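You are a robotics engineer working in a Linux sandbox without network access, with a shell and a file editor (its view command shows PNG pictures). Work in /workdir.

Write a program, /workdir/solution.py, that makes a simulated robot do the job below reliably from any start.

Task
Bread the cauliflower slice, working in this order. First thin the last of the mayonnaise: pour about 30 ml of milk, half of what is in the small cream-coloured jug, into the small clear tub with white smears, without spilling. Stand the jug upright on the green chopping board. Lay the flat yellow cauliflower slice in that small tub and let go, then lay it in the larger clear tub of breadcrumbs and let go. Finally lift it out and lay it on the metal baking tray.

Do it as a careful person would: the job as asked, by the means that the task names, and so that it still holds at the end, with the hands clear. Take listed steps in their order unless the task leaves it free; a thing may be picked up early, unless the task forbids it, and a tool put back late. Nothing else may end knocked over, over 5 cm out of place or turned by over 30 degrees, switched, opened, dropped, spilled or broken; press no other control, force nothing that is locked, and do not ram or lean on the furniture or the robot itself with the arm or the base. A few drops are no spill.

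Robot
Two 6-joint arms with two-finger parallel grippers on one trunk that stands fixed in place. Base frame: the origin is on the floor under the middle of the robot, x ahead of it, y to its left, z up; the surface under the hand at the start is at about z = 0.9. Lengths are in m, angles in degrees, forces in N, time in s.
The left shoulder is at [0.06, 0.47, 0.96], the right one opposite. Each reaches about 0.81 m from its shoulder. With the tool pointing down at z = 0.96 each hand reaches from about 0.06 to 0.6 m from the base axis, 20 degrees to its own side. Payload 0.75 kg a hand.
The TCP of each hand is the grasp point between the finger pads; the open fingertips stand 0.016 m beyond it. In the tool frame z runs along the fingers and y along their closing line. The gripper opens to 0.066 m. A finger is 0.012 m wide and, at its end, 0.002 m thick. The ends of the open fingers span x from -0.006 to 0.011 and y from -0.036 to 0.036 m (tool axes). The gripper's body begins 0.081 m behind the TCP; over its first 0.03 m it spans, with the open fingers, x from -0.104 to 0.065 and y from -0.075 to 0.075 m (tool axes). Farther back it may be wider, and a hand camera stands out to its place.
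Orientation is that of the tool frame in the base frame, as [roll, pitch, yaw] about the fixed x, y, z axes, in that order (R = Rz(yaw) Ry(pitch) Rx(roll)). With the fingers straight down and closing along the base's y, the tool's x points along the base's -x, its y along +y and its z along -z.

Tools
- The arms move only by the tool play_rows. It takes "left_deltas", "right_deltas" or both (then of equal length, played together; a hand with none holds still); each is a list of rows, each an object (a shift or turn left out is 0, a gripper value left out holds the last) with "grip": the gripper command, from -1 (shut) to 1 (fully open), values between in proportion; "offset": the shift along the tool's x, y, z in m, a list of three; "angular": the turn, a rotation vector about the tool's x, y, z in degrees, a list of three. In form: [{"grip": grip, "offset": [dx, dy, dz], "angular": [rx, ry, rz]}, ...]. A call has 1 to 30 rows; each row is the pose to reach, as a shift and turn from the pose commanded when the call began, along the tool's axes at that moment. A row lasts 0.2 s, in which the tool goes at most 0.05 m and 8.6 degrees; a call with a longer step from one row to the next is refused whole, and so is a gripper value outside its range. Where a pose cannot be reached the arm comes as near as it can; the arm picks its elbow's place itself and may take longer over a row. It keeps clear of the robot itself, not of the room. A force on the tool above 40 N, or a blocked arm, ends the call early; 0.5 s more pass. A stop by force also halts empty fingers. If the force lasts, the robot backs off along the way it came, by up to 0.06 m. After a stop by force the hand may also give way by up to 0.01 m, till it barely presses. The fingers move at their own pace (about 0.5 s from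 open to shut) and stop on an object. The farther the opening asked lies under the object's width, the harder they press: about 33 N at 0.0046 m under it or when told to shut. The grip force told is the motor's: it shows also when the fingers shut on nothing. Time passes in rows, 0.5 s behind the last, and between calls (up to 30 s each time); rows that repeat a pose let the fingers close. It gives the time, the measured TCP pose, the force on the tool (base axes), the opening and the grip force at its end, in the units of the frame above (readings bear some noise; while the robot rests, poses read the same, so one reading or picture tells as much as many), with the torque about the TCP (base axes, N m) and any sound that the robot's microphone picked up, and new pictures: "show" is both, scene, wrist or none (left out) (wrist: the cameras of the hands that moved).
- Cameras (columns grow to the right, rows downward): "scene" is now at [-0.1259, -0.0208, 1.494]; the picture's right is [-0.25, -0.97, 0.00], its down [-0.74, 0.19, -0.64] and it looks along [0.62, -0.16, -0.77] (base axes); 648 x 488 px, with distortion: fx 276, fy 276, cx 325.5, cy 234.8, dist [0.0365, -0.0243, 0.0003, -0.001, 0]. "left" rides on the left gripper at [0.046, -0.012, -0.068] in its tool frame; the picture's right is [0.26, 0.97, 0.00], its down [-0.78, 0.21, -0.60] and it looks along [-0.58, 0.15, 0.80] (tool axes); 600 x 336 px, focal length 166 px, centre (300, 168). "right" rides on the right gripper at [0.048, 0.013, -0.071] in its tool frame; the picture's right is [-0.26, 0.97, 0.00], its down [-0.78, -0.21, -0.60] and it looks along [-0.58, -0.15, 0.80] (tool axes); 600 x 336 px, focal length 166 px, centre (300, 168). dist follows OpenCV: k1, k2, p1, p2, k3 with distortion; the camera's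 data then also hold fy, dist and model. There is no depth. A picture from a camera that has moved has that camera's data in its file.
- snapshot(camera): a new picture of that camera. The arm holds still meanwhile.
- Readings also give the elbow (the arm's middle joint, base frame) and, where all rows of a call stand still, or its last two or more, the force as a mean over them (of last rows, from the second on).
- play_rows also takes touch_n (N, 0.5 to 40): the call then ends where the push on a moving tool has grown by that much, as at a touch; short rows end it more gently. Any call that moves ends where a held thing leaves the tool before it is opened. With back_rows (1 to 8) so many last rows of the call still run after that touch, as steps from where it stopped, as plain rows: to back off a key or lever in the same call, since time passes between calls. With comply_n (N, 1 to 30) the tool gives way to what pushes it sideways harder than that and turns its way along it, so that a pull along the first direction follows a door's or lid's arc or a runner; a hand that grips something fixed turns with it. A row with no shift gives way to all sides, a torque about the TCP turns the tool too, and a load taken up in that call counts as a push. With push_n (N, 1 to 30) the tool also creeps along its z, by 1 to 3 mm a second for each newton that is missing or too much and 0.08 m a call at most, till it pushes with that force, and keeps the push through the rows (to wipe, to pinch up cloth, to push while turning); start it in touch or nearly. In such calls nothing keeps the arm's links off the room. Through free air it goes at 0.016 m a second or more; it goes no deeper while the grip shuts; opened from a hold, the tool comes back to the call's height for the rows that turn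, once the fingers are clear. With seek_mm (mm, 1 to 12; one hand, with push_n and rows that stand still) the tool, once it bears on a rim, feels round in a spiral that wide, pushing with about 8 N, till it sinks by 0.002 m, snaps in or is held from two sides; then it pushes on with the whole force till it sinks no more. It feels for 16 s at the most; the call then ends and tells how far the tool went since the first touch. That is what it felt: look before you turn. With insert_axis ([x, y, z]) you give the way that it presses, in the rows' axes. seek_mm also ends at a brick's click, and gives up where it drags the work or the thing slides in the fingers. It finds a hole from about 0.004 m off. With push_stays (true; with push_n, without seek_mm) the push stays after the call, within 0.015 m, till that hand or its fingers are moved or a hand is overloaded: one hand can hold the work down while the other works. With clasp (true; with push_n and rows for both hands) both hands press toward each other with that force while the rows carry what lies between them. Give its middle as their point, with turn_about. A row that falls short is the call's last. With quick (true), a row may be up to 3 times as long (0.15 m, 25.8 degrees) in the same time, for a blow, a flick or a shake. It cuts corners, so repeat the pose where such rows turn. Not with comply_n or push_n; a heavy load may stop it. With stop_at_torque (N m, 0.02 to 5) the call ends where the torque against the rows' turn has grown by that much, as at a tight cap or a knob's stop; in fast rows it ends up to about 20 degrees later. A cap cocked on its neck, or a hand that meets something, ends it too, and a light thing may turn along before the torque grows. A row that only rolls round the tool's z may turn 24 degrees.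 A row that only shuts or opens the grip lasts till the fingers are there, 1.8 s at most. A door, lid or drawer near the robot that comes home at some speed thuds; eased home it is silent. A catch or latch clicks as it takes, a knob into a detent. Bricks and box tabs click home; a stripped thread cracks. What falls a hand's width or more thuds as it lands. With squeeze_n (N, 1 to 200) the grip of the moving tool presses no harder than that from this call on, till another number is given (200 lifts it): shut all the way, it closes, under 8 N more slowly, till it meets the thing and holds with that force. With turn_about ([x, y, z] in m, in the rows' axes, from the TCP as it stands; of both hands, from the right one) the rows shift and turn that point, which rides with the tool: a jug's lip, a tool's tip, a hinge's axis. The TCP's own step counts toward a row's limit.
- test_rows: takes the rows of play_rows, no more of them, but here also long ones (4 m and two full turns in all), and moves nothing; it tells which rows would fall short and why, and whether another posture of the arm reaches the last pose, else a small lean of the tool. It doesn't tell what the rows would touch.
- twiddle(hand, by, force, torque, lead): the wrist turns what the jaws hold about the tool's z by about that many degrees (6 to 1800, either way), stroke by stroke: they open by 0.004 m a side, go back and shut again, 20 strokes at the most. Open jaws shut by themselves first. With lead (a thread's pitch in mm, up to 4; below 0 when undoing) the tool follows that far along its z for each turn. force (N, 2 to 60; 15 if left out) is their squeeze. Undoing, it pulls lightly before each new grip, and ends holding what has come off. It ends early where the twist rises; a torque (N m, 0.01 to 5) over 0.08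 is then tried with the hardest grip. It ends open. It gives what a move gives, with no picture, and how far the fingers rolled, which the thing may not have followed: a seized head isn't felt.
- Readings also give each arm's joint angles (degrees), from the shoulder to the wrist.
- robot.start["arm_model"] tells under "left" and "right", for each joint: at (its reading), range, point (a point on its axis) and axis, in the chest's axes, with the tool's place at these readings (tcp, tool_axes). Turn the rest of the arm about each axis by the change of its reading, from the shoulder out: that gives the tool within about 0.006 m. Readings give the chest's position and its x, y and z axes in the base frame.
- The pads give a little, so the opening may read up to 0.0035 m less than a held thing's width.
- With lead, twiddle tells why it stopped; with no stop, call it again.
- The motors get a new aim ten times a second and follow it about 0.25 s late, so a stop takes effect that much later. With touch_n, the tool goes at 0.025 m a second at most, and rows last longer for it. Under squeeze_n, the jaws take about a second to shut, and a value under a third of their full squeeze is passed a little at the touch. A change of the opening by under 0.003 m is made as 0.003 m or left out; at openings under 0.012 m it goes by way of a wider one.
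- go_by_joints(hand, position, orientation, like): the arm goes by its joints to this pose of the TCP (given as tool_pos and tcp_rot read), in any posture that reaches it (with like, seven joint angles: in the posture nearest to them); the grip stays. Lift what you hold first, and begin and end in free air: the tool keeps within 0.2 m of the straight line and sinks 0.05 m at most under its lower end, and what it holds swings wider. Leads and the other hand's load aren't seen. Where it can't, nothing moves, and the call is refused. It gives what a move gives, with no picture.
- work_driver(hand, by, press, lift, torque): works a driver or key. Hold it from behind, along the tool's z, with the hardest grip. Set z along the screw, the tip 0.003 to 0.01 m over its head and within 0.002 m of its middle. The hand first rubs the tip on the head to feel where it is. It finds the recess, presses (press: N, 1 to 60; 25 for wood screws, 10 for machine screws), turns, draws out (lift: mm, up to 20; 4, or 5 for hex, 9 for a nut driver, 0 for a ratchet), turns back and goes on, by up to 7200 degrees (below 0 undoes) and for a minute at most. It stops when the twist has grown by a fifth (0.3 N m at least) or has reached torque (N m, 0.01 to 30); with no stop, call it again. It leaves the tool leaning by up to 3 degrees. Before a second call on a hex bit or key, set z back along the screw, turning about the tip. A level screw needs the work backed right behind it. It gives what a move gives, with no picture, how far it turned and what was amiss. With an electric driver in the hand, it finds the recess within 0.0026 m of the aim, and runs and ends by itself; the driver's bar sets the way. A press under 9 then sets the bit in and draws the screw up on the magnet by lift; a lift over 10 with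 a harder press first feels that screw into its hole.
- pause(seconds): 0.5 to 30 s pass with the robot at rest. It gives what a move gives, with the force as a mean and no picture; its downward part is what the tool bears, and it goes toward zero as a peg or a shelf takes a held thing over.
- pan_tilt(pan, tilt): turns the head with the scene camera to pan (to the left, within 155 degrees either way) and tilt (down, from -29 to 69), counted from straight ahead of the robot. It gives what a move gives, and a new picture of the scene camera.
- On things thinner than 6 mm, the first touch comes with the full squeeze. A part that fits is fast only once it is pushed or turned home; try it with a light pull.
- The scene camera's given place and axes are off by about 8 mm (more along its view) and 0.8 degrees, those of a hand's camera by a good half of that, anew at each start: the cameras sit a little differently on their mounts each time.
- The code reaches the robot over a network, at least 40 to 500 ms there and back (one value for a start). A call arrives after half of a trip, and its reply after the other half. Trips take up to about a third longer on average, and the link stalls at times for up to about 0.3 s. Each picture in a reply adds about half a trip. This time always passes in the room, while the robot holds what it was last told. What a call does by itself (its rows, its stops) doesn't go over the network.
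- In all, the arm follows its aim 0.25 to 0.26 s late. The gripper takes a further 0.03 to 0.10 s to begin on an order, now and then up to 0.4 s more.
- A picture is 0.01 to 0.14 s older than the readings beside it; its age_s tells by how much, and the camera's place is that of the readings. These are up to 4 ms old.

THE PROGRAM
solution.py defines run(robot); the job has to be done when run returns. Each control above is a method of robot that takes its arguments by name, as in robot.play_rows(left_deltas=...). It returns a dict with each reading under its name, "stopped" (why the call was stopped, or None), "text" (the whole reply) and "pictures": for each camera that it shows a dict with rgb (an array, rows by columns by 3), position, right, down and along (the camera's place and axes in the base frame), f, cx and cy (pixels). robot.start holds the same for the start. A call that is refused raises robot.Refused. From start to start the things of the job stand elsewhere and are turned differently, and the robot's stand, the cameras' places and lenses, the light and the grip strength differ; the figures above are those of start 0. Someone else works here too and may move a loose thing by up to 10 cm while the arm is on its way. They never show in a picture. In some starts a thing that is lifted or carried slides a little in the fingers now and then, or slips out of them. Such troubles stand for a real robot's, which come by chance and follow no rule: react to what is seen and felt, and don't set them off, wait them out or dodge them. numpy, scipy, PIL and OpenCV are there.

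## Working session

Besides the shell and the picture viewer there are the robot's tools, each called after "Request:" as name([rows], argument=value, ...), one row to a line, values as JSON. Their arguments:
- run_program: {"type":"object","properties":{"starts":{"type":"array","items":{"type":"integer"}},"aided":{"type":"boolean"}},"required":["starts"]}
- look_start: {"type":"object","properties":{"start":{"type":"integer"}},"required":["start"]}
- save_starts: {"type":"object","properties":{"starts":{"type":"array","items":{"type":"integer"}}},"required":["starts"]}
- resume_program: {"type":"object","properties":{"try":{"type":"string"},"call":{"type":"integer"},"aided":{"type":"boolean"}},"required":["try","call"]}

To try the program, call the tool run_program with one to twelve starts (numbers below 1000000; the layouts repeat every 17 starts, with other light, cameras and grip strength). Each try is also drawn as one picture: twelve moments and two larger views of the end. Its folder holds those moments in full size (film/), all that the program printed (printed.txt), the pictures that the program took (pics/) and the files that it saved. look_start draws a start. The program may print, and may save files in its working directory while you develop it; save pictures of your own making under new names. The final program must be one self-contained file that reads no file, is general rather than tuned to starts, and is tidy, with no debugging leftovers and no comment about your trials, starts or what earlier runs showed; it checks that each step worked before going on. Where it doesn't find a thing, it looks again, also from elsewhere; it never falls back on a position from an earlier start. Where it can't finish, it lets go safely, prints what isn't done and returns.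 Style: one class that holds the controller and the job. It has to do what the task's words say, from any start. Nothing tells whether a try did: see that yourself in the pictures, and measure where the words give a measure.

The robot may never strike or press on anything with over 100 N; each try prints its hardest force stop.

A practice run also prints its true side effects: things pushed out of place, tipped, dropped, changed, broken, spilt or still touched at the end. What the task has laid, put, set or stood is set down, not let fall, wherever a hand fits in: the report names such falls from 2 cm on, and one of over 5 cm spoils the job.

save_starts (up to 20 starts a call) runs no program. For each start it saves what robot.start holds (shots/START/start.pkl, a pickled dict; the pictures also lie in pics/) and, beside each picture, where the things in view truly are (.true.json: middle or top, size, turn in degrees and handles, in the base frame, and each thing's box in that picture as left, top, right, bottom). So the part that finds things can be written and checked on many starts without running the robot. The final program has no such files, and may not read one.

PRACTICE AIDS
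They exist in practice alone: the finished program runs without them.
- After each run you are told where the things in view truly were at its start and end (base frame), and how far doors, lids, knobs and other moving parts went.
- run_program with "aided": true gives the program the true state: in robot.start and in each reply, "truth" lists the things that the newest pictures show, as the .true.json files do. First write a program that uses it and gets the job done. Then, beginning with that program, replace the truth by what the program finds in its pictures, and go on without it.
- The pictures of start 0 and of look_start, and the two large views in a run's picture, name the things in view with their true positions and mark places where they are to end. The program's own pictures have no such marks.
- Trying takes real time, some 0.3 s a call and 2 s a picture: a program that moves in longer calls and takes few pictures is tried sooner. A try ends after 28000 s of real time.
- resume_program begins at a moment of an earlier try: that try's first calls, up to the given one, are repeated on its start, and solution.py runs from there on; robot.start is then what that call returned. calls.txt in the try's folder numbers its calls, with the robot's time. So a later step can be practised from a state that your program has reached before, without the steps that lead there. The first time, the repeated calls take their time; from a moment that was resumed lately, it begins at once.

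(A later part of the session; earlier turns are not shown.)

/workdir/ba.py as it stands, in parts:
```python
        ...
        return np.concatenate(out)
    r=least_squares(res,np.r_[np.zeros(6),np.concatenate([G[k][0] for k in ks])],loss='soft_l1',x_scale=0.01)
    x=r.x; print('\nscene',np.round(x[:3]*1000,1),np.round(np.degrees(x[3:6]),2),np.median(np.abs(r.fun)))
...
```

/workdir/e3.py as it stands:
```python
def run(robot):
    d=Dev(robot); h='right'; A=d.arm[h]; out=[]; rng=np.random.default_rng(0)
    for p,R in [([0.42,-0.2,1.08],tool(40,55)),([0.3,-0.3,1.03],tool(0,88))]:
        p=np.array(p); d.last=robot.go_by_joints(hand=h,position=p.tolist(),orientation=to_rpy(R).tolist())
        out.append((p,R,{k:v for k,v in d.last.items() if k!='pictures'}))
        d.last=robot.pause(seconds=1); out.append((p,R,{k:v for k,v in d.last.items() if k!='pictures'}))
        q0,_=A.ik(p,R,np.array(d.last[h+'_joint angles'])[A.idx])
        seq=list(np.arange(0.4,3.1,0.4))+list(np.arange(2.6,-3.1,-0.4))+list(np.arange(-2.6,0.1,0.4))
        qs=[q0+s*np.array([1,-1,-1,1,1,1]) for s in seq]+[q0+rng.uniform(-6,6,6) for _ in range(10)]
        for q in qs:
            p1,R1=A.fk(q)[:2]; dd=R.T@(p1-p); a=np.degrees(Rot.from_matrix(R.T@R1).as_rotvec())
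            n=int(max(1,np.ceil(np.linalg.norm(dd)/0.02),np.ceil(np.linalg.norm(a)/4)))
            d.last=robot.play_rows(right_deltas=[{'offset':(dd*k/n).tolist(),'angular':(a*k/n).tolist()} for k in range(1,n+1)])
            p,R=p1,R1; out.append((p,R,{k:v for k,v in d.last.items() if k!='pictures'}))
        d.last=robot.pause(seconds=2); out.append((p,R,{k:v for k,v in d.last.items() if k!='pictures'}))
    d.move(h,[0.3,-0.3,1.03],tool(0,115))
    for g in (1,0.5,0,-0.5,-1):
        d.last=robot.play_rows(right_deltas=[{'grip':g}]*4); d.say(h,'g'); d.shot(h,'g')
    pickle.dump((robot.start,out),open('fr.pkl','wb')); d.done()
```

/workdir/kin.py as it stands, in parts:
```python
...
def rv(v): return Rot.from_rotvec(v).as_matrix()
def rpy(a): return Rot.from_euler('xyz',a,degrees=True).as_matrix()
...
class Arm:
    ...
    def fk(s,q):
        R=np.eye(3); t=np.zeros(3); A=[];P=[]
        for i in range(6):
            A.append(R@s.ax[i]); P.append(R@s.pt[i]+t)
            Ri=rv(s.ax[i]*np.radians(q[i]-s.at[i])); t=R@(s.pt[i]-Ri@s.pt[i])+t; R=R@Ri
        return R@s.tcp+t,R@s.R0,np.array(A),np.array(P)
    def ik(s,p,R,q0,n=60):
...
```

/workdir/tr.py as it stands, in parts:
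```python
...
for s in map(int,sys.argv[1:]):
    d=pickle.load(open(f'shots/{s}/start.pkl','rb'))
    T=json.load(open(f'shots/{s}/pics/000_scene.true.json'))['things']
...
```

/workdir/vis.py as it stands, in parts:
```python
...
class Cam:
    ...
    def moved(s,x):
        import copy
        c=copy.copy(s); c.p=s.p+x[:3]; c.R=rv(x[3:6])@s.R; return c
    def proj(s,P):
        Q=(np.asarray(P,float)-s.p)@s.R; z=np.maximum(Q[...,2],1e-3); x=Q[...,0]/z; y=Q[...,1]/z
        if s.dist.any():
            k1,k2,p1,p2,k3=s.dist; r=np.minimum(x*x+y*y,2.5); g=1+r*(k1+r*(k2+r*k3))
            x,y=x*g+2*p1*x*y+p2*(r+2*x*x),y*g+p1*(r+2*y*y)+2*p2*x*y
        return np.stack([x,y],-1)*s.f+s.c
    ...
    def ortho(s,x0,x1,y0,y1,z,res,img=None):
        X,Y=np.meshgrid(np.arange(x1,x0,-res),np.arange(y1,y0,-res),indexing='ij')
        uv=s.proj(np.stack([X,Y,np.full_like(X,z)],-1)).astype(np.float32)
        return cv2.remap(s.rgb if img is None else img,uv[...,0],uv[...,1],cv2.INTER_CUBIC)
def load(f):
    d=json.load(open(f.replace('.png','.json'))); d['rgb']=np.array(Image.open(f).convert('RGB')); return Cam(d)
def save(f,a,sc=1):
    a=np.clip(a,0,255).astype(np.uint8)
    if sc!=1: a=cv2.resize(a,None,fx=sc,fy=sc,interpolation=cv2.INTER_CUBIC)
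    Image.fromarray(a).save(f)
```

Request:
run_program(starts=[1])

```text
start 1: the program ran to its end; ended at 100 s after 95 calls; force stops 0; side effects: none; picture: runs/004_start1/film.png
truly, at the start (base frame, m): milk jug middle [0.518, -0.09, 0.95], turned 0.0 degrees; mayonnaise tub middle [0.388, -0.246, 0.92], turned -84.0 degrees; chopping board top [0.404, 0.243, 0.907], turned -79.0 degrees; narrow cauliflower slice middle [0.386, -0.063, 0.908], turned -120.0 degrees; mayo tub top [0.388, -0.246, 0.904], turned -84.0 degrees; crumb tub top [0.362, -0.522, 0.904], turned -123.0 degrees; tray top [0.67, -0.3, 0.904], turned -90.0 degrees; crumb tub middle [0.362, -0.522, 0.926], turned -123.0 degrees; chopping board middle [0.404, 0.243, 0.903], turned -79.0 degrees; top right drawer unit drawer middle [0.459, -0.45, 0.781], slid to 0.0 (shut 0.0, open 0.475); baking tray middle [0.67, -0.3, 0.909], turned -90.0 degrees
truly, at the end (base frame, m): milk jug middle [0.518, -0.09, 0.95], turned 0.0 degrees; mayonnaise tub middle [0.388, -0.246, 0.92], turned -84.0 degrees; chopping board top [0.404, 0.243, 0.907], turned -79.0 degrees; narrow cauliflower slice middle [0.386, -0.063, 0.908], turned -120.0 degrees; mayo tub top [0.388, -0.246, 0.904], turned -84.0 degrees; crumb tub top [0.362, -0.522, 0.904], turned -123.0 degrees; tray top [0.67, -0.3, 0.904], turned -90.0 degrees; crumb tub middle [0.362, -0.522, 0.926], turned -123.0 degrees; top right drawer unit drawer middle [0.459, -0.45, 0.781], slid to 0.0 (shut 0.0, open 0.475); chopping board middle [0.404, 0.243, 0.903], turned -79.0 degrees; baking tray middle [0.67, -0.3, 0.909], turned -90.0 degrees
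truly, parts that move: top right drawer unit drawer slides from 0 (shut) to 475 (open) mm: 0 at the start, 0 to 0 on the way, 0 at the end; second right drawer unit drawer slides from 0 (shut) to 475 (open) mm: 0 at the start, 0 to 0 on the way, 0 at the end
move err [-4.2 -1.1  4.3] [ 0.5 -1.   0.4] 91.1 [0.2958, -0.3011, 1.0343] [179.5, -24.0, -179.4] F [-11.4, -5.2, -5.7] T [0.11, -0.47, -0.06] o 0.066 0.1 [27.9, 0.5, 0.0, 97.7, 11.5, 103.0, 27.9] None
g 92.5 [0.2961, -0.3012, 1.0341] [179.5, -24.3, -179.6] F [-11.7, -4.4, -3.8] T [0.1, -0.41, -0.04] o 0.066 0.0 [27.8, 0.7, 0.0, 97.6, 11.7, 103.1, 27.9] None
g 94.3 [0.2963, -0.3012, 1.0342] [179.5, -24.3, -179.6] F [-8.4, -3.2, -2.8] T [0.02, 0.0, -0.03] o 0.05 0.0 [27.7, 0.7, 0.0, 97.5, 11.7, 103.2, 27.9] None
g 96.1 [0.2966, -0.3011, 1.0342] [179.5, -24.3, -179.6] F [-4.5, -1.8, 0.0] T [-0.04, 0.1, -0.01] o 0.033 0.1 [27.7, 0.7, 0.0, 97.5, 11.7, 103.1, 27.9] None
g 97.8 [0.2967, -0.3011, 1.0342] [179.4, -24.3, -179.6] F [-4.2, -2.1, 0.3] T [-0.05, 0.03, -0.03] o 0.0159 0.0 [27.7, 0.7, 0.0, 97.5, 11.7, 103.1, 27.9] None
g 99.6 [0.2968, -0.301, 1.0342] [179.4, -24.3, -179.6] F [-4.1, -1.6, -0.2] T [-0.02, 0.06, 0.02] o 0.0 22.9 [27.7, 0.8, 0.0, 97.5, 11.7, 103.1, 27.9] None
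```

```bash
cd /workdir; python3 -c "
from kin import *
import pickle
np.set_printoptions(suppress=True,linewidth=200)
st,out=pickle.load(open('runs/004_start1/fr.pkl','rb')); A=Arm(st,'right')
for k,(p,R,r) in enumerate(out):
    qr=np.array(r['right_joint angles'])[A.idx]; qc,_=A.ik(p,R,qr); pm=np.array(r['right_tool_pos']); qm,_=A.ik(pm,rpy(r['right_tcp_rot']),qr)
    if k<44 or k>74: print(k,np.round(qc,1),'q-qc',np.round(qm-qc,2),'err',np.round((pm-p)*1000,1), np.round(A.fk(qr)[0]-pm,4) if k%20==0 else '')
"
```

```text
0 [35.8 -4.4 98.2  3.1 51.4 -5.4] q-qc [ 0.18  0.11 -0.19 -0.34  0.67  0.52] err [-1.2 -0.2 -0.8] [-0.     -0.0001 -0.    ]
1 [35.8 -4.4 98.2  3.1 51.4 -5.4] q-qc [ 0.22  0.1  -0.09 -0.49  0.56  0.65] err [-1.2 -0.3 -1.3] 
2 [36.2 -4.8 97.8  3.5 51.8 -5. ] q-qc [-0.03  0.59  0.27 -0.47  0.14 -0.05] err [ 0.9 -1.3 -6.9] 
3 [36.6 -5.2 97.4  3.9 52.2 -4.6] q-qc [ 0.09  0.95  0.8  -0.65 -0.34  0.33] err [  1.1  -0.6 -12.6] 
4 [37.  -5.6 97.   4.3 52.6 -4.2] q-qc [ 0.01  1.4   0.89 -0.2  -0.35  0.01] err [  1.4   0.4 -16.7] 
5 [37.4 -6.  96.6  4.7 53.  -3.8] q-qc [-0.18  1.76  0.64 -0.2   0.13 -0.08] err [  2.6  -0.5 -18.7] 
6 [37.8 -6.4 96.2  5.1 53.4 -3.4] q-qc [ 0.04  2.06  0.97 -0.62 -0.24  0.3 ] err [  3.    0.5 -22.8] 
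7 [38.2 -6.8 95.8  5.5 53.8 -3. ] q-qc [-0.31  2.01  1.02  0.02 -0.41 -0.33] err [  4.1   0.1 -22.2] 
8 [38.6 -7.2 95.4  5.9 54.2 -2.6] q-qc [-0.08  2.02  0.72 -0.3  -0.09  0.12] err [  3.6   1.  -20.8] 
9 [38.4 -7.  95.6  5.7 54.  -2.8] q-qc [ 0.15  1.8   0.48 -0.17  0.07  0.3 ] err [  1.9   2.4 -17.7] 
10 [38.  -6.6 96.   5.3 53.6 -3.2] q-qc [-0.    1.31  0.21  0.38  0.21 -0.28] err [  1.    2.1 -12.1] 
11 [37.6 -6.2 96.4  4.9 53.2 -3.6] q-qc [0.12 0.97 0.01 0.03 0.33 0.17] err [ 0.4  1.6 -8.4] 
12 [37.2 -5.8 96.8  4.5 52.8 -4. ] q-qc [-0.11  0.58  0.13  0.5   0.26 -0.27] err [-0.2  0.6 -5.9] 
13 [36.8 -5.4 97.2  4.1 52.4 -4.4] q-qc [-0.04  0.18  0.24  0.61  0.17 -0.48] err [-1.5  0.6 -3.3] 
14 [36.4 -5.  97.6  3.7 52.  -4.8] q-qc [ 0.05  0.16 -0.1   0.28  0.49  0.01] err [-1.3  0.5 -1.5] 
15 [36.  -4.6 98.   3.3 51.6 -5.2] q-qc [ 0.17 -0.11  0.07 -0.06  0.35  0.12] err [-1.9  0.1 -0.4] 
16 [35.6 -4.2 98.4  2.9 51.2 -5.6] q-qc [ 0.05  0.1   0.    0.24  0.2  -0.21] err [-0.9  0.6 -1.2] 
17 [35.2 -3.8 98.8  2.5 50.8 -6. ] q-qc [-0.04  0.1   0.04  0.35  0.24 -0.4 ] err [-0.9  0.2 -1.5] 
18 [34.8 -3.4 99.2  2.1 50.4 -6.4] q-qc [ 0.24  0.13 -0.03 -0.03  0.3   0.26] err [-1.5  1.2 -1.4] 
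19 [34.4 -3.  99.6  1.7 50.  -6.8] q-qc [ 0.24  0.12 -0.05  0.13  0.29  0.11] err [-1.7  1.5 -1.1] 
20 [ 34.   -2.6 100.    1.3  49.6  -7.2] q-qc [-0.02  0.05  0.04  0.5   0.34 -0.31] err [-1.5  0.4 -1.3] [0.0006 0.0002 0.0001]
21 [ 33.6  -2.2 100.4   0.9  49.2  -7.6] q-qc [ 0.08  0.01  0.13  0.54  0.32 -0.15] err [-2.3  0.9 -1.6] 
22 [ 33.2  -1.8 100.8   0.5  48.8  -8. ] q-qc [-0.06 -0.03  0.09  0.59  0.43 -0.35] err [-2.   0.1 -1.2] 
23 [ 32.8  -1.4 101.2   0.1  48.4  -8.4] q-qc [ 0.11  0.12 -0.17  0.36  0.52 -0.21] err [-1.6  1.1 -0.7] 
24 [ 33.2  -1.8 100.8   0.5  48.8  -8. ] q-qc [-0.16  0.56  0.28 -0.27  0.06  0.17] err [ 0.7 -1.9 -6.5] 
25 [ 33.6  -2.2 100.4   0.9  49.2  -7.6] q-qc [-0.1   0.94  0.64 -0.42 -0.11  0.24] err [  0.5  -2.  -11.7] 
26 [ 34.   -2.6 100.    1.3  49.6  -7.2] q-qc [-0.12  1.37  1.   -0.52 -0.34  0.22] err [  0.8  -2.3 -17.3] 
27 [34.4 -3.  99.6  1.7 50.  -6.8] q-qc [ 0.    1.74  0.63 -0.72  0.22  0.4 ] err [  0.9  -1.7 -18.6] 
28 [34.8 -3.4 99.2  2.1 50.4 -6.4] q-qc [ 0.03  2.07  0.72 -0.74  0.06  0.48] err [  1.6  -1.  -21.6] 
29 [35.2 -3.8 98.8  2.5 50.8 -6. ] q-qc [-0.24  1.96  0.7   0.1   0.1  -0.21] err [  1.5  -0.9 -20.6] 
30 [35.6 -4.2 98.4  2.9 51.2 -5.6] q-qc [ 0.16  1.96  1.01 -0.75 -0.33  0.63] err [  1.4   0.  -22.1] 
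31 [37.5 -7.2 92.7 -2.7 55.1 -0.4] q-qc [-0.36  2.24  0.6   0.43 -0.02 -0.46] err [  4.9   1.7 -22. ] 
32 [ 37.1  -1.7  98.7   8.3  55.2 -11.4] q-qc [ 0.07 -0.03  0.06 -0.32 -0.    0.17] err [-0.  -0.5 -0.3] 
33 [ 40.1 -10.  101.   -0.8  55.7  -4.9] q-qc [-0.45  1.91  0.11  0.63 -0.34 -0.78] err [  4.7   2.  -14.1] 
34 [33.4 -5.4 92.6 -1.4 53.4 -3.6] q-qc [ 0.03 -0.04  0.8   0.16  0.63 -0.37] err [-3.6 -1.6 -7. ] 
35 [ 37.2  -5.8 104.2   8.8  53.6  -3.6] q-qc [-0.26  0.44  0.19 -0.15  0.18 -0.07] err [ 0.9 -2.1 -4.8] 
36 [38.1 -5.7 93.8  5.7 51.7 -7.7] q-qc [-0.13  0.38  0.65 -0.17  0.58  0.5 ] err [-0.8 -2.4 -9.2] 
37 [ 35.7   0.3 103.4   1.4  52.2  -7.5] q-qc [ 0.07  0.01 -0.01  0.31  0.15 -0.1 ] err [-1.2  0.9 -0.2] 
38 [37.  -6.4 96.9  7.7 48.1 -3.9] q-qc [-0.27  2.14  0.62 -0.01  0.53 -0.5 ] err [  3.   -0.3 -22.9] 
39 [ 30.8  -0.4 101.7  -0.1  55.9 -10.7] q-qc [ 0.41  0.21 -0.2   0.05 -0.14  0.73] err [-0.4  3.6 -0.1] 
40 [ 33.9  -8.6  97.6   6.6  48.1 -10.8] q-qc [-0.23  1.87  1.13 -0.    0.36  0.04] err [  1.9  -0.8 -24. ] [ 0.0002  0.0001 -0.0005]
41 [ 33.9  -8.6  97.6   6.6  48.1 -10.8] q-qc [-0.23  1.8   0.91  0.24  0.27 -0.02] err [  2.1   0.1 -21.6] 
42 [ 36.1 -13.  109.9  -1.2  81.5  36.2] q-qc [-0.17  1.53  0.06  0.21 -0.64 -0.58] err [ 3.1  2.1 -8.2] 
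43 [ 36.1 -13.  109.9  -1.2  81.5  36.2] q-qc [-0.1   1.54  0.05  0.02  0.12 -0.28] err [ 1.2  0.3 -8.2] 
75 [ 35.4  -7.5 109.9  -2.1  83.   42.2] q-qc [-0.15 -0.02  0.12 -0.23  0.01 -0.29] err [ 0.4 -1.6 -0.4] 
76 [ 41.5 -13.5 113.   -1.2  81.9  39.7] q-qc [-0.1   1.63  0.29 -0.23  0.01  0.2 ] err [ 1.  -0.8 -9.4] 
77 [ 35.1 -10.2 112.4   4.   76.9  39. ] q-qc [ 0.33 -0.33  0.82 -0.38 -0.06  0.44] err [-3.4 -1.9 -2.6] 
78 [ 41.3  -7.4 104.1   3.2  87.3  41.7] q-qc [-0.02 -0.16  1.15 -0.06 -0.73 -0.06] err [-1.6 -1.8 -5. ] 
79 [ 31.9  -7.3 114.6   2.7  81.3  33. ] q-qc [ 0.42 -0.08 -0.14 -0.01  0.46  0.37] err [-1.9  1.2  1.3] 
80 [ 39.8  -7.9 107.1  -0.7  80.9  41.4] q-qc [-0.19  0.47  0.97  0.19  0.24 -0.02] err [-3.4 -3.3 -7.5] [ 0.0004 -0.0001  0.0001]
81 [ 30.6 -10.2 111.3  -6.8  84.2  30.4] q-qc [ 0.31  1.67  0.14  0.31 -0.4   0.45] err [ 0.5  3.3 -9.2] 
82 [ 39.2 -12.8 115.   -6.4  85.6  31. ] q-qc [-0.45  1.55  0.04 -0.02 -0.42 -0.27] err [ 3.  -0.2 -7.4] 
83 [ 39.2 -12.8 115.   -6.4  85.6  31. ] q-qc [-0.27  1.33  0.25  0.03 -0.32 -0.31] err [ 1.3 -0.3 -7.3] 
```

```bash
cd /workdir
cat > finfit.py <<'E'
from vis import *
from scipy.ndimage import map_coordinates
np.set_printoptions(suppress=True,linewidth=200)
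def toolcam(pic,rd,h):
    c=Cam(pic); R=rpy(rd[h+'_tcp_rot']); p=np.array(rd[h+'_tool_pos']); c.p=R.T@(c.p-p); c.R=R.T@c.R; return c
def model(m,o):
    k1,k2,k3,t0,g,w=m; P=[];N=[]
    for s in(1,-1):
        y=s*(o/2+g); t=np.linspace(0.003,0.045,20)
        P.append(np.c_[-w-k1*t,0*t+y,0.016-t]); N.append(np.tile([-1,0,0],(20,1)))
        u=np.linspace(-0.004,0.004,8); P.append(np.c_[u,0*u+y,0*u+0.016]); N.append(np.tile([0,0,1],(8,1)))
        t=np.linspace(0.002,0.024,16); P.append(np.c_[w+k2*t,y+s*(t0+k3*t),0.016-t]); N.append(np.tile([0,s,0],(16,1)))
    return np.vstack(P),np.vstack(N)
def geom(c,P,N):
    uv=c.proj(P); t=np.gradient(uv,axis=0); i=0
    for n in (20,8,16)*2: t[i:i+n]=uv[i+n-1]-uv[i]; i+=n
    n=np.c_[t[:,1],-t[:,0]]; n/=np.linalg.norm(n,axis=1)[:,None]
    return uv,n*np.sign(((c.proj(P+N*1e-3)-uv)*n).sum(1))[:,None]
D=[]
for s in range(20):
    d=pickle.load(open(f'shots/{s}/start.pkl','rb')); D.append((s,toolcam(d['pictures']['right'],d,'right'),0.066))
for tag,cn,rd,pic,_ in pickle.load(open('runs/004_start1/log.pkl','rb'))[:3]: D.append((1,toolcam(pic,rd,'right'),rd['right_opening']))
c0=D[0][1]; c0p=np.mean([d[1].p for d in D],0); print(c0p, np.mean([d[1].R for d in D],0))
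for _,c,_ in D: c.p=c0p; c.R=c0.R; c.g=np.log(cv2.GaussianBlur(c.rgb.mean(2),(0,0),0.6)+15)
m=np.array([0,0.35,0.45,0.002,0,0.006]); X=np.zeros((20,6))
import sys
if len(sys.argv)>1: m=np.array(eval(sys.argv[1]))
for s,c,o in D[:20]:
    P,N=model(m,o); uv,n=geom(c,P,N); g=np.arange(-0.014,0.0141,0.001); T=np.stack(np.meshgrid(g,g,g),-1).reshape(-1,3)
    U=c.proj(P[None]-T[:,None]); f=lambda q:map_coordinates(c.g,[q[...,1],q[...,0]],order=1)
    sc=np.minimum(f(U+2*n)-f(U-2*n),0.5).mean(1); X[s,:3]=T[sc.argmax()]
for it in range(5):
    obs=[]
    for s,c,o in D:
        P,N=model(m,o); uv,n=geom(c.moved(X[s]),P,N); t=np.arange(-5+it*0.6,5.1-it*0.6,0.25); q=uv[:,None]+t[None,:,None]*n[:,None]
        v=np.exp(map_coordinates(c.g,[q[...,1],q[...,0]],order=1)); dd=v[:,6:]-v[:,:-6]; j=dd.argmax(1)+3
        obs.append((dd.max(1)>15,uv+t[j][:,None]*n,n))
    def res(x):
        m=x[:6]; X=x[6:].reshape(20,6)
        return np.concatenate([((c.moved(X[s]).proj(model(m,o)[0])-t)*n).sum(1)[ok]/0.3 for (s,c,o),(ok,t,n) in zip(D,obs)]+[(X/np.repeat([0.004,0.008],3)).ravel()])
    r=least_squares(res,np.r_[m,X.ravel()],loss='cauchy',x_scale=np.r_[.1,.1,.1,.001,.001,.001,np.full(120,0.003)]); m=r.x[:6]; X=r.x[6:].reshape(20,6)
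    print(np.round(m,4),np.median(abs(r.fun))*0.3)
print(np.round(X*np.repeat([1000,57.3],3),1)); print(X.mean(0),X.std(0))
ims=[]
for s,c,o in D[:6]+D[-3:]:
    im=cv2.resize(c.rgb[90:260,190:410],None,fx=2.5,fy=2.5,interpolation=cv2.INTER_CUBIC)
    for u in c.moved(X[s]).proj(model(m,o)[0]): cv2.circle(im,tuple(((u-[190,90]+0.5)*2.5).astype(int)),1,(255,0,0),-1)
    ims.append(im)
save('v/a.png',np.vstack([np.hstack(ims[i:i+3]) for i in(0,6)]))
E
python3 finfit.py
python3 -c "
from vis import *
C=pickle.load(open('cams3.pkl','rb'))
def o(k,cx,cy,z,h,n=450): return C[k].ortho(cx-h,cx+h,cy-h,cy+h,z,2*h/n)[:n,:n]
A=[o(8,0.3,-0.01,0.916,0.075),o(7,0.3,-0.01,0.916,0.075),o(9,0.3,-0.01,0.916,0.075),o(0,0.3,-0.01,0.916,0.075)]
B=[o(5,0.42,-0.17,0.94,0.09),o(5,0.42,-0.17,0.902,0.09),o(2,0.336,-0.48,0.952,0.12),o(2,0.336,-0.48,0.905,0.12)]
save('v/b.png',np.vstack([np.hstack(A),np.hstack(B)]))
"
```

```text
[ 0.04793457  0.01283685 -0.071011  ] [[-0.25613924 -0.77546402 -0.57710186]
 [ 0.96663862 -0.205807   -0.15248319]
 [-0.00052631 -0.59690631  0.80230964]]
[0.1594 0.2253 0.1808 0.0003 0.0012 0.0055] 0.1707820542264125
[0.1653 0.276  0.1976 0.0013 0.0012 0.0052] 0.1385974814572603
[0.1654 0.2747 0.2063 0.0012 0.0012 0.0052] 0.1434643507664169
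[0.1656 0.2763 0.2012 0.0013 0.0013 0.0052] 0.15060926287789364
[0.1648 0.2762 0.2038 0.0014 0.0013 0.0052] 0.136293483345758
[[ -2.3  -5.4   3.   -0.9  -0.8  -0.7]
 [ -3.1  -2.2  -6.1  -1.8   0.   -0.5]
 [  4.4  -2.6  -7.7  -1.9   0.9  -0.7]
 [  4.   -1.1  -9.7  -2.    0.4  -1. ]
 [ -0.3  -2.7  -3.8  -1.9   0.2  -0.8]
 [ -4.2  -4.6   0.5  -0.9  -0.8  -0.7]
 [ -2.   -3.8  -0.6  -1.9  -0.8  -0.8]
 [ -3.3  -5.1   1.   -0.9  -0.5  -0.2]
 [ -5.3  -1.8  -2.8  -1.5  -1.   -0.4]
 [ -2.4  -1.7  -1.8  -2.    0.2  -0.2]
 [  2.1  -1.2  -5.6  -1.7   0.1  -0.8]
 [ -1.3  -3.3  -3.6  -1.4  -0.2  -0.8]
 [  5.7  -2.8  -9.6  -2.2   1.   -0.8]
 [ -0.2  -1.3  -6.5  -2.1  -0.   -1. ]
 [  5.9  -3.2 -12.   -1.6   1.7  -1.3]
 [ -2.4  -3.3  -3.8  -1.2  -0.9  -0.8]
 [ -7.1  -7.4   3.4  -0.9  -0.8  -0.3]
 [  2.5  -1.3  -8.9  -2.3   0.6  -0.8]
 [ -3.8  -1.7  -3.4  -2.   -0.6  -0.4]
 [  0.3  -1.6 -10.2  -1.5   0.1  -0.5]]
[-0.00064331 -0.00290332 -0.00440733 -0.02856327 -0.00120346 -0.01175764] [0.00361518 0.00163037 0.00437119 0.00782304 0.01261377 0.00494903]
```

View /workdir/v/a.png

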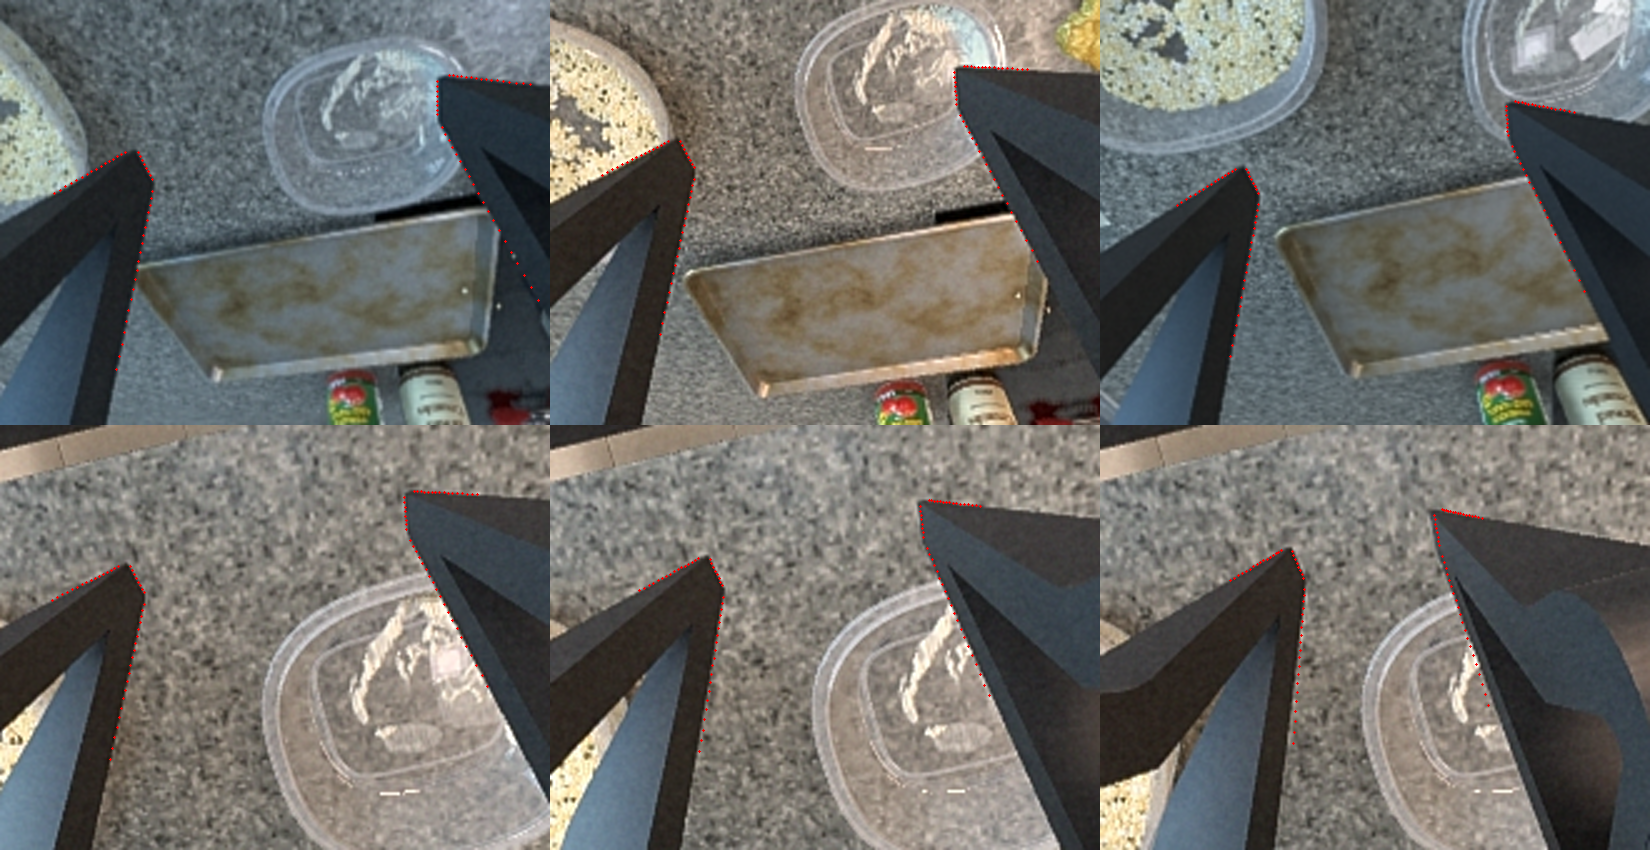

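View /workdir/v/b.png

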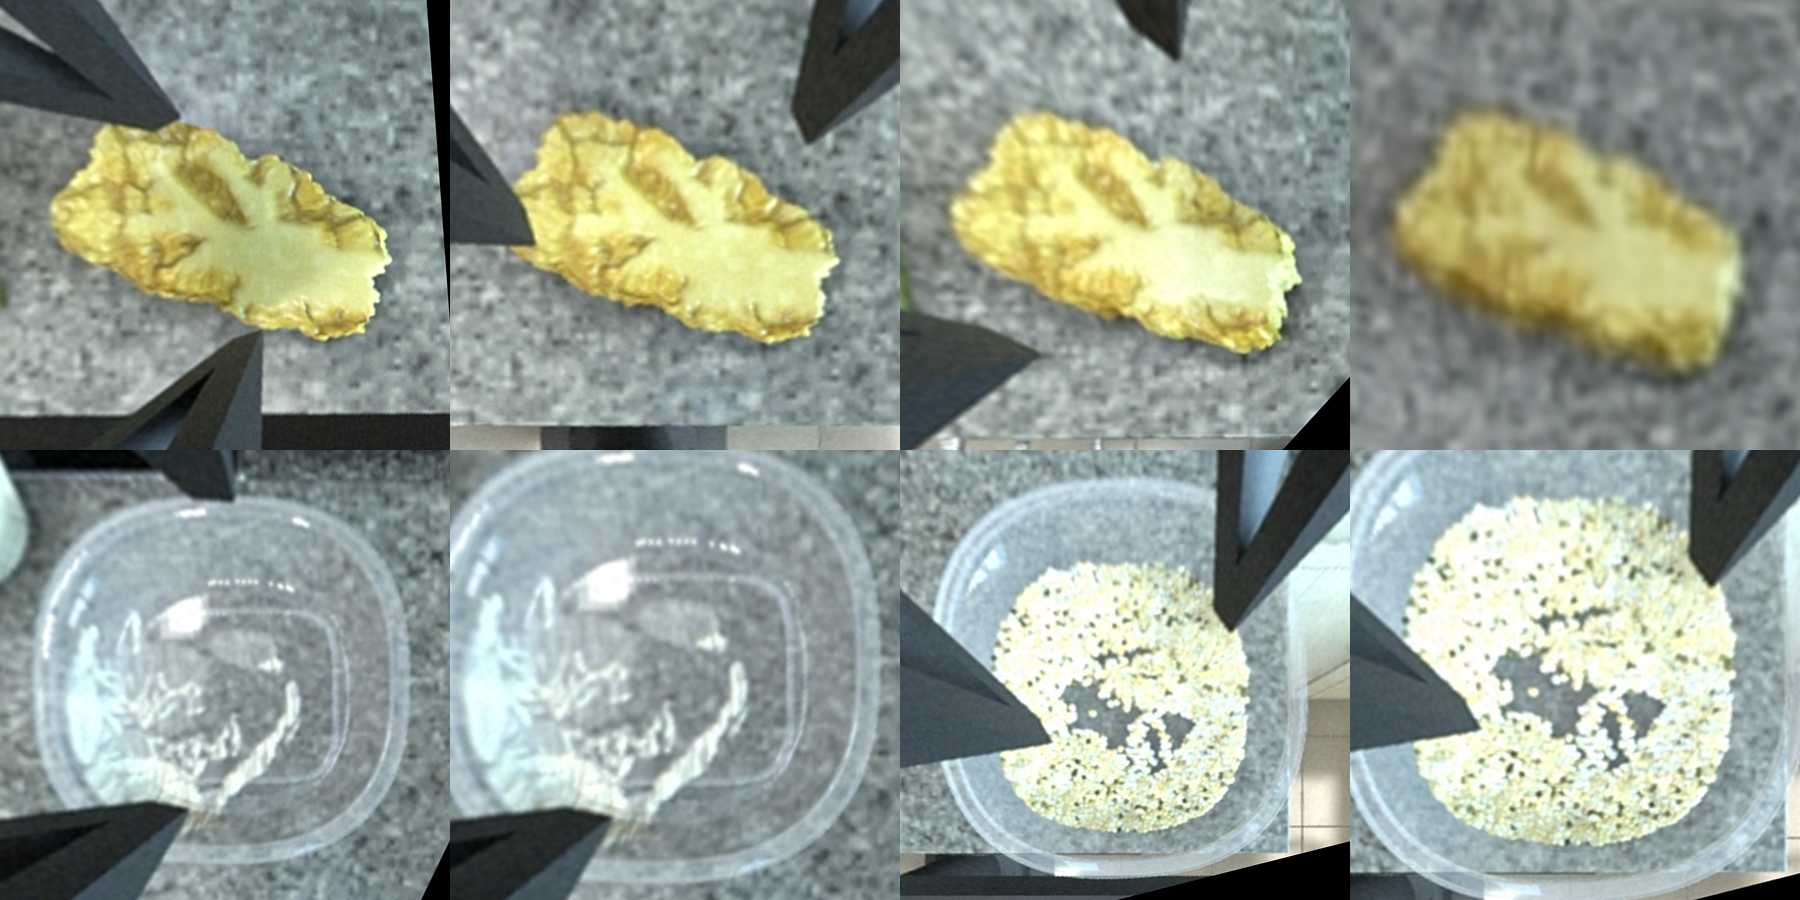

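```bash
cd /workdir; python3 - <<'E'
s=open('finfit.py').read()
s=s.replace("k1,k2,k3,t0,g,w=m","k1,k2,k3,t0,g,w,k4=m").replace("np.c_[-w-k1*t,0*t+y,","np.c_[-w-k1*t,s*k4*t+y,")
s=s.replace("m=np.array([0,0.35,0.45,0.002,0,0.006])","m=np.array([0.16,0.28,0.2,0.0014,0.001,0.0055,0.03])").replace("x[:6]","x[:7]").replace("x[6:]","x[7:]").replace(".001,.001,.001,np.full",".001,.001,.001,.1,np.full")
s=s.replace("print(np.round(X*np.repeat([1000,57.3],3),1)); ","").replace("loss='cauchy'","loss='soft_l1'")
open('finfit.py','w').write(s)
E
python3 finfit.py
cat > shapes.py <<'E'
from ba import *
np.set_printoptions(suppress=True,linewidth=200)
C=pickle.load(open('cams3.pkl','rb'))
def loc(c,cx,cy,yaw,z,h,res,img=None):
    u=np.arange(-h,h+1e-9,res); U,V=np.meshgrid(u,u,indexing='ij'); cs,sn=np.cos(yaw),np.sin(yaw)
    uv=c.proj(np.stack([cx+cs*U-sn*V,cy+sn*U+cs*V,0*U+z],-1)).astype(np.float32)
    return cv2.remap(c.rgb if img is None else img,uv[...,0],uv[...,1],cv2.INTER_LINEAR)
# slice: hull of all views at several heights
for z in (0.902,0.908,0.914):
    m=1
    for k in (7,8,9,0):
        r=C[k].rgb.astype(np.float32); y=((r[...,0]+r[...,1])/2-r[...,2]>25)|((r.max(2)<75)&(k>0))
        m=m*(loc(C[k],0.3,-0.01,np.radians(67),z,0.07,0.0005,y.astype(np.float32))>0.5)
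    print(z,[ (int((i-140)/2),(np.where(m[i])[0][[0,-1]]-140)/2) for i in range(20,262,10) if m[i].any()].__repr__().replace('array','').replace(' ',''))
def sup(a,b,n,t):
    c,s=np.cos(t),np.sin(t); r=(abs(c/a)**n+abs(s/b)**n)**(-1/n); return np.c_[r*c,r*s]
for name,ks,x,z in [('tub',(4,5,6,0),[0.42,-0.17,-np.pi/2,0.076,0.0745,2.7],0.939),('crumb',(1,2,3,0),[0.336,-0.48,np.radians(-87),0.101,0.108,2.7],0.951)]:
    x=np.r_[x,z]; t=np.linspace(0,2*np.pi,120,endpoint=False)
    def pts(x,d=0):
        q=sup(x[3]+d,x[4]+d,x[5],t); c,s=np.cos(x[2]),np.sin(x[2]); return np.c_[x[0]+c*q[:,0]-s*q[:,1],x[1]+s*q[:,0]+c*q[:,1],0*t+x[6]]
    for it in range(4):
        obs=[]
        for k in ks:
            c=C[k]; ds=np.arange(-0.006+it*0.001,0.0061-it*0.001,0.00025); q=np.stack([c.proj(pts(x,d)) for d in ds],1)
            v=map_coordinates(cv2.GaussianBlur(c.rgb[...,2].astype(np.float32),(0,0),0.7),[q[...,1],q[...,0]],order=1); v=cv2.blur(v,(1,3)); d=v[:,:-8]-v[:,8:]; j=d.argmax(1)+4
            n=q[:,-1]-q[:,0]; obs.append((c,d.max(1)>8,q[np.arange(120),j],n/np.linalg.norm(n,axis=1)[:,None]))
        r=least_squares(lambda x:np.concatenate([((c.proj(pts(x))-q)*n).sum(1)[ok] for c,ok,q,n in obs]),x,loss='cauchy',f_scale=0.5); x=r.x
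    print(name,np.round(x,4),np.degrees(x[2]),np.median(abs(r.fun)))
    for k in ks:
        c=C[k]; ds=np.arange(-0.016,0.0061,0.002); q=np.stack([c.proj(pts(x,d)) for d in ds],1)
        print(k,[np.median(map_coordinates(c.rgb[...,ch].astype(float),[q[...,1],q[...,0]],order=1),0).round().astype(int) for ch in (0,2)])
E
python3 shapes.py
```

```text
[ 0.04793457  0.01283685 -0.071011  ] [[-0.25613924 -0.77546402 -0.57710186]
 [ 0.96663862 -0.205807   -0.15248319]
 [-0.00052631 -0.59690631  0.80230964]]
[ 0.3224  0.2383  0.3223  0.0026 -0.      0.0048  0.0855] 0.12802143945741373
[0.3522 0.2174 0.3867 0.0028 0.     0.0048 0.095 ] 0.1255200064188022
[0.3572 0.2113 0.4085 0.0027 0.     0.0048 0.0968] 0.11894817887752053
[ 0.3561  0.2097  0.413   0.0027 -0.      0.0048  0.0971] 0.11096739429565239
[ 0.3588  0.2117  0.4059  0.0029 -0.      0.0048  0.0983] 0.12697644409537695
[-0.00248852  0.00045065 -0.00023083  0.00362763 -0.00040587  0.00004419] [0.00430125 0.00235076 0.00368485 0.00455119 0.00475069 0.00415113]
0.902 [(-55,([-4.,18.])),(-50,([-22.,20.])),(-45,([-24.,22.5])),(-40,([-25.,23.])),(-35,([-26.5,23.5])),(-30,([-25.5,24.5])),(-25,([-26.,26.])),(-20,([-28.,27.5])),(-15,([-30.,28.])),(-10,([-30.5,27.])),(-5,([-30.5,26.5])),(0,([-30.,27.5])),(5,([-25.5,29.5])),(10,([-27.5,30.5])),(15,([-29.5,31.])),(20,([-30.5,31.])),(25,([-30.,30.])),(30,([-29.5,30.5])),(35,([-28.5,29.5])),(40,([-31.,29.5])),(45,([-31.,28.5])),(50,([-28.,27.5])),(55,([-24.,26.])),(60,([4.5,20.]))]
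0.908 [(-55,([-6.5,17.])),(-50,([-20.,21.5])),(-45,([-22.5,24.])),(-40,([-23.5,24.])),(-35,([-25.,24.])),(-30,([-24.5,25.5])),(-25,([-25.5,27.5])),(-20,([-27.,28.5])),(-15,([-28.5,28.])),(-10,([-29.5,27.])),(-5,([-29.5,27.])),(0,([-27.5,28.])),(5,([-25.,30.5])),(10,([-27.5,31.])),(15,([-28.5,31.5])),(20,([-29.5,31.5])),(25,([-28.5,31.5])),(30,([-27.5,30.])),(35,([-28.,30.5])),(40,([-29.,30.5])),(45,([-27.,29.5])),(50,([-24.5,28.5])),(55,([-16.5,25.])),(60,([15.,15.5]))]
0.914 [(-55,([1.5,16.5])),(-50,([-18.5,20.])),(-45,([-20.5,23.5])),(-40,([-22.,23.5])),(-35,([-22.5,23.])),(-30,([-22.5,25.])),(-25,([-23.,27.])),(-20,([-26.,28.])),(-15,([-27.,27.])),(-10,([-27.5,27.])),(-5,([-28.,26.])),(0,([-24.,27.5])),(5,([-24.5,29.5])),(10,([-27.,31.])),(15,([-28.,31.5])),(20,([-27.,31.5])),(25,([-27.,30.])),(30,([-27.,29.5])),(35,([-25.5,30.])),(40,([-25.,29.5])),(45,([-22.5,29.])),(50,([-20.5,27.5])),(55,([5.5,21.]))]
tub [ 0.4188 -0.1682 -1.5253  0.0762  0.0749  2.5441  0.9379] -87.39206921876749 0.31235234858566
4 [array([164, 161, 157, 157, 171, 176, 175, 179, 157, 131, 130, 131]), array([180, 177, 174, 173, 187, 197, 194, 197, 173, 145, 142, 142])]
5 [array([150, 149, 145, 143, 161, 165, 166, 172, 146, 120, 121, 117]), array([167, 160, 163, 158, 180, 186, 188, 192, 164, 135, 133, 128])]
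6 [array([146, 143, 143, 144, 167, 183, 185, 184, 164, 121, 129, 127]), array([162, 158, 158, 161, 190, 206, 208, 205, 183, 137, 141, 139])]
0 [array([132, 132, 127, 132, 147, 150, 150, 143, 126, 110, 105, 104]), array([143, 142, 143, 148, 163, 168, 165, 157, 139, 121, 114, 113])]
crumb [ 0.3348 -0.4767 -1.464   0.1005  0.1074  2.5601  0.951 ] -83.87852499146497 0.421896705615733
1 [array([165, 168, 172, 181, 196, 192, 195, 198, 181, 152, 145, 144]), array([187, 188, 194, 209, 226, 222, 222, 225, 206, 170, 159, 159])]
2 [array([153, 155, 152, 171, 185, 184, 189, 188, 164, 137, 135, 132]), array([173, 174, 173, 191, 208, 210, 210, 213, 184, 148, 137, 135])]
3 [array([158, 155, 157, 164, 175, 161, 164, 177, 135, 121, 123, 125]), array([178, 177, 174, 181, 189, 181, 186, 191, 149, 125, 123, 118])]
0 [array([173, 169, 168, 170, 174, 172, 167, 162, 153, 142, 136, 133]), array([171, 172, 173, 179, 183, 184, 180, 175, 164, 150, 142, 137])]
```

```bash
cd /workdir
cat > offs.py <<'E'
from vis import *
np.set_printoptions(suppress=True,linewidth=200)
L=pickle.load(open('runs/003_start17/log.pkl','rb')); C=pickle.load(open('cams3.pkl','rb')); st=pickle.load(open('shots/17/start.pkl','rb')); A=Arm(st,'right')
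D=[]
for k in C:
    if k in(0,15,20,22): continue
    rd=L[k][2]; c=Cam(L[k][3]); p=np.array(rd['right_tool_pos']); R=rpy(rd['right_tcp_rot'])
    q,_=A.ik(p,R,np.array(rd['right_joint angles'])[A.idx]); D.append((k,q,R.T@(c.p-p),R.T@c.R,C[k]))
def res(x,mode):
    out=[]
    for k,q,pc,Rc,c in D:
        p,R,ax,pt=A.fk(q); dq=x[:6].copy()
        if mode>0:
            com=[(pt[2]+pt[1])/2,(pt[2]+pt[4])/2,(pt[4]+p)/2]
            tq=[sum(m*np.cross(cc-pt[j],[0,0,-1])@ax[j] for m,cc,j0 in zip((0.8,0.8,0.8),com,(1,2,5)) if j<=j0) for j in range(6)]
            dq=dq+x[18:24]*tq
        p,R=A.fk(q+dq)[:2]; Rw=rv(x[9:12]); P=Rw@(p+R@(pc+x[12:15])-A.pt[1])+A.pt[1]+x[6:9]; RR=Rw@R@rv(x[15:18])@Rc
        out.append(np.r_[(P-c.p)*1000,np.degrees(Rot.from_matrix(RR@c.R.T).as_rotvec())*4])
    return np.r_[np.ravel(out),x[:6]/3,x[6:9]/0.005,x[9:12]/0.005,x[12:15]/0.004,x[15:18]/0.008,x[18:]/10]
for mode in (0,1):
    r=least_squares(res,np.zeros(24),args=(mode,),x_scale='jac'); x=r.x
    print(np.round(x[:6],2),np.round(x[6:9]*1000,1),np.round(x[9:12]*57,2),np.round(x[12:15]*1000,1),np.round(x[15:18]*57,2),np.round(x[18:],2))
    E=r.fun[:-24].reshape(-1,6)/[1,1,1,4,4,4]; print(E.std(0))
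print(np.round(E,1))
E
python3 offs.py
```

```text
[ 0.95  0.19  0.   -2.61 -0.97  0.42] [-4.6  3.9 -2.1] [-0.38 -0.4   0.01] [ 3.8  3.  -4.3] [-0.24  0.27 -0.01] [0. 0. 0. 0. 0. 0.]
[0.65733425 0.7312394  0.42889641 0.14043048 0.09355961 0.09962852]
[ 0.94  0.28 -0.24 -2.59 -0.97  0.41] [-4.7  3.8 -1.8] [-0.39 -0.41  0.01] [ 3.8  3.  -4.1] [-0.24  0.25 -0.01] [ 0.   -0.11  0.68  1.92 -0.84 -0.01]
[0.66383395 0.71055073 0.44201737 0.13407319 0.0862903  0.10261755]
[[-0.6 -0.9 -0.7 -0.1 -0.   0.1]
 [-0.4 -1.  -0.2 -0.1 -0.   0.1]
 [-0.1 -0.3  0.2 -0.2  0.   0. ]
 [ 0.3 -0.1  0.4  0.   0.   0. ]
 [-0.4 -0.  -0.1  0.  -0.   0. ]
 [-0.1 -1.  -0.5  0.1  0.1  0. ]
 [-0.1  0.3  0.5  0.1 -0.   0.1]
 [-0.2  1.2  0.1 -0.2  0.1 -0.1]
 [-0.6  0.2  0.2 -0.1  0.1 -0.1]
 [-0.6 -0.5  0.3  0.2 -0.1  0.2]
 [-0.1  0.3  0.3 -0.2 -0.  -0.1]
 [ 0.8  0.6 -1.   0.1  0.   0.1]
 [ 1.1  0.4 -0.4  0.1  0.   0.1]
 [-0.8  1.  -0.3 -0.3 -0.  -0.2]
 [ 1.1  1.1  0.5 -0.2 -0.  -0.1]
 [-0.4 -0.5  0.4  0.1 -0.  -0.1]
 [ 1.5 -0.8  0.3  0.   0.3 -0.3]]
```

```bash
cd /workdir
python3 -c "
from vis import *
C=pickle.load(open('cams3.pkl','rb'))
def grid(im,f):
    im=im.copy()
    for i in range(0,im.shape[0],40): im[i,:]=im[i,:]*0.6+np.array([255,0,0])*0.4; im[:,i]=im[:,i]*0.6+np.array([255,0,0])*0.4
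    return im
out=[]
for k in (13,12):
    X,Z=np.meshgrid(np.arange(-0.05,0.1,0.00025)[:600],np.arange(0.12,-0.03,-0.00025)[:600])
    uv=C[k].proj(np.stack([0.4981+X,0*X-0.0388,0.9+Z],-1)).astype(np.float32); out.append(grid(cv2.remap(C[k].rgb,uv[...,0],uv[...,1],cv2.INTER_CUBIC),0))
X,Y=np.meshgrid(np.arange(-0.05,0.1,0.00025)[:600],np.arange(0.07,-0.08,-0.00025)[:600])
uv=C[18].proj(np.stack([0.4981+X,Y-0.0388,0*X+0.999],-1)).astype(np.float32); out.append(grid(cv2.remap(C[18].rgb,uv[...,0],uv[...,1],cv2.INTER_CUBIC),0))
save('v/a.png',np.hstack(out))
"
```

```text
(no output)
```

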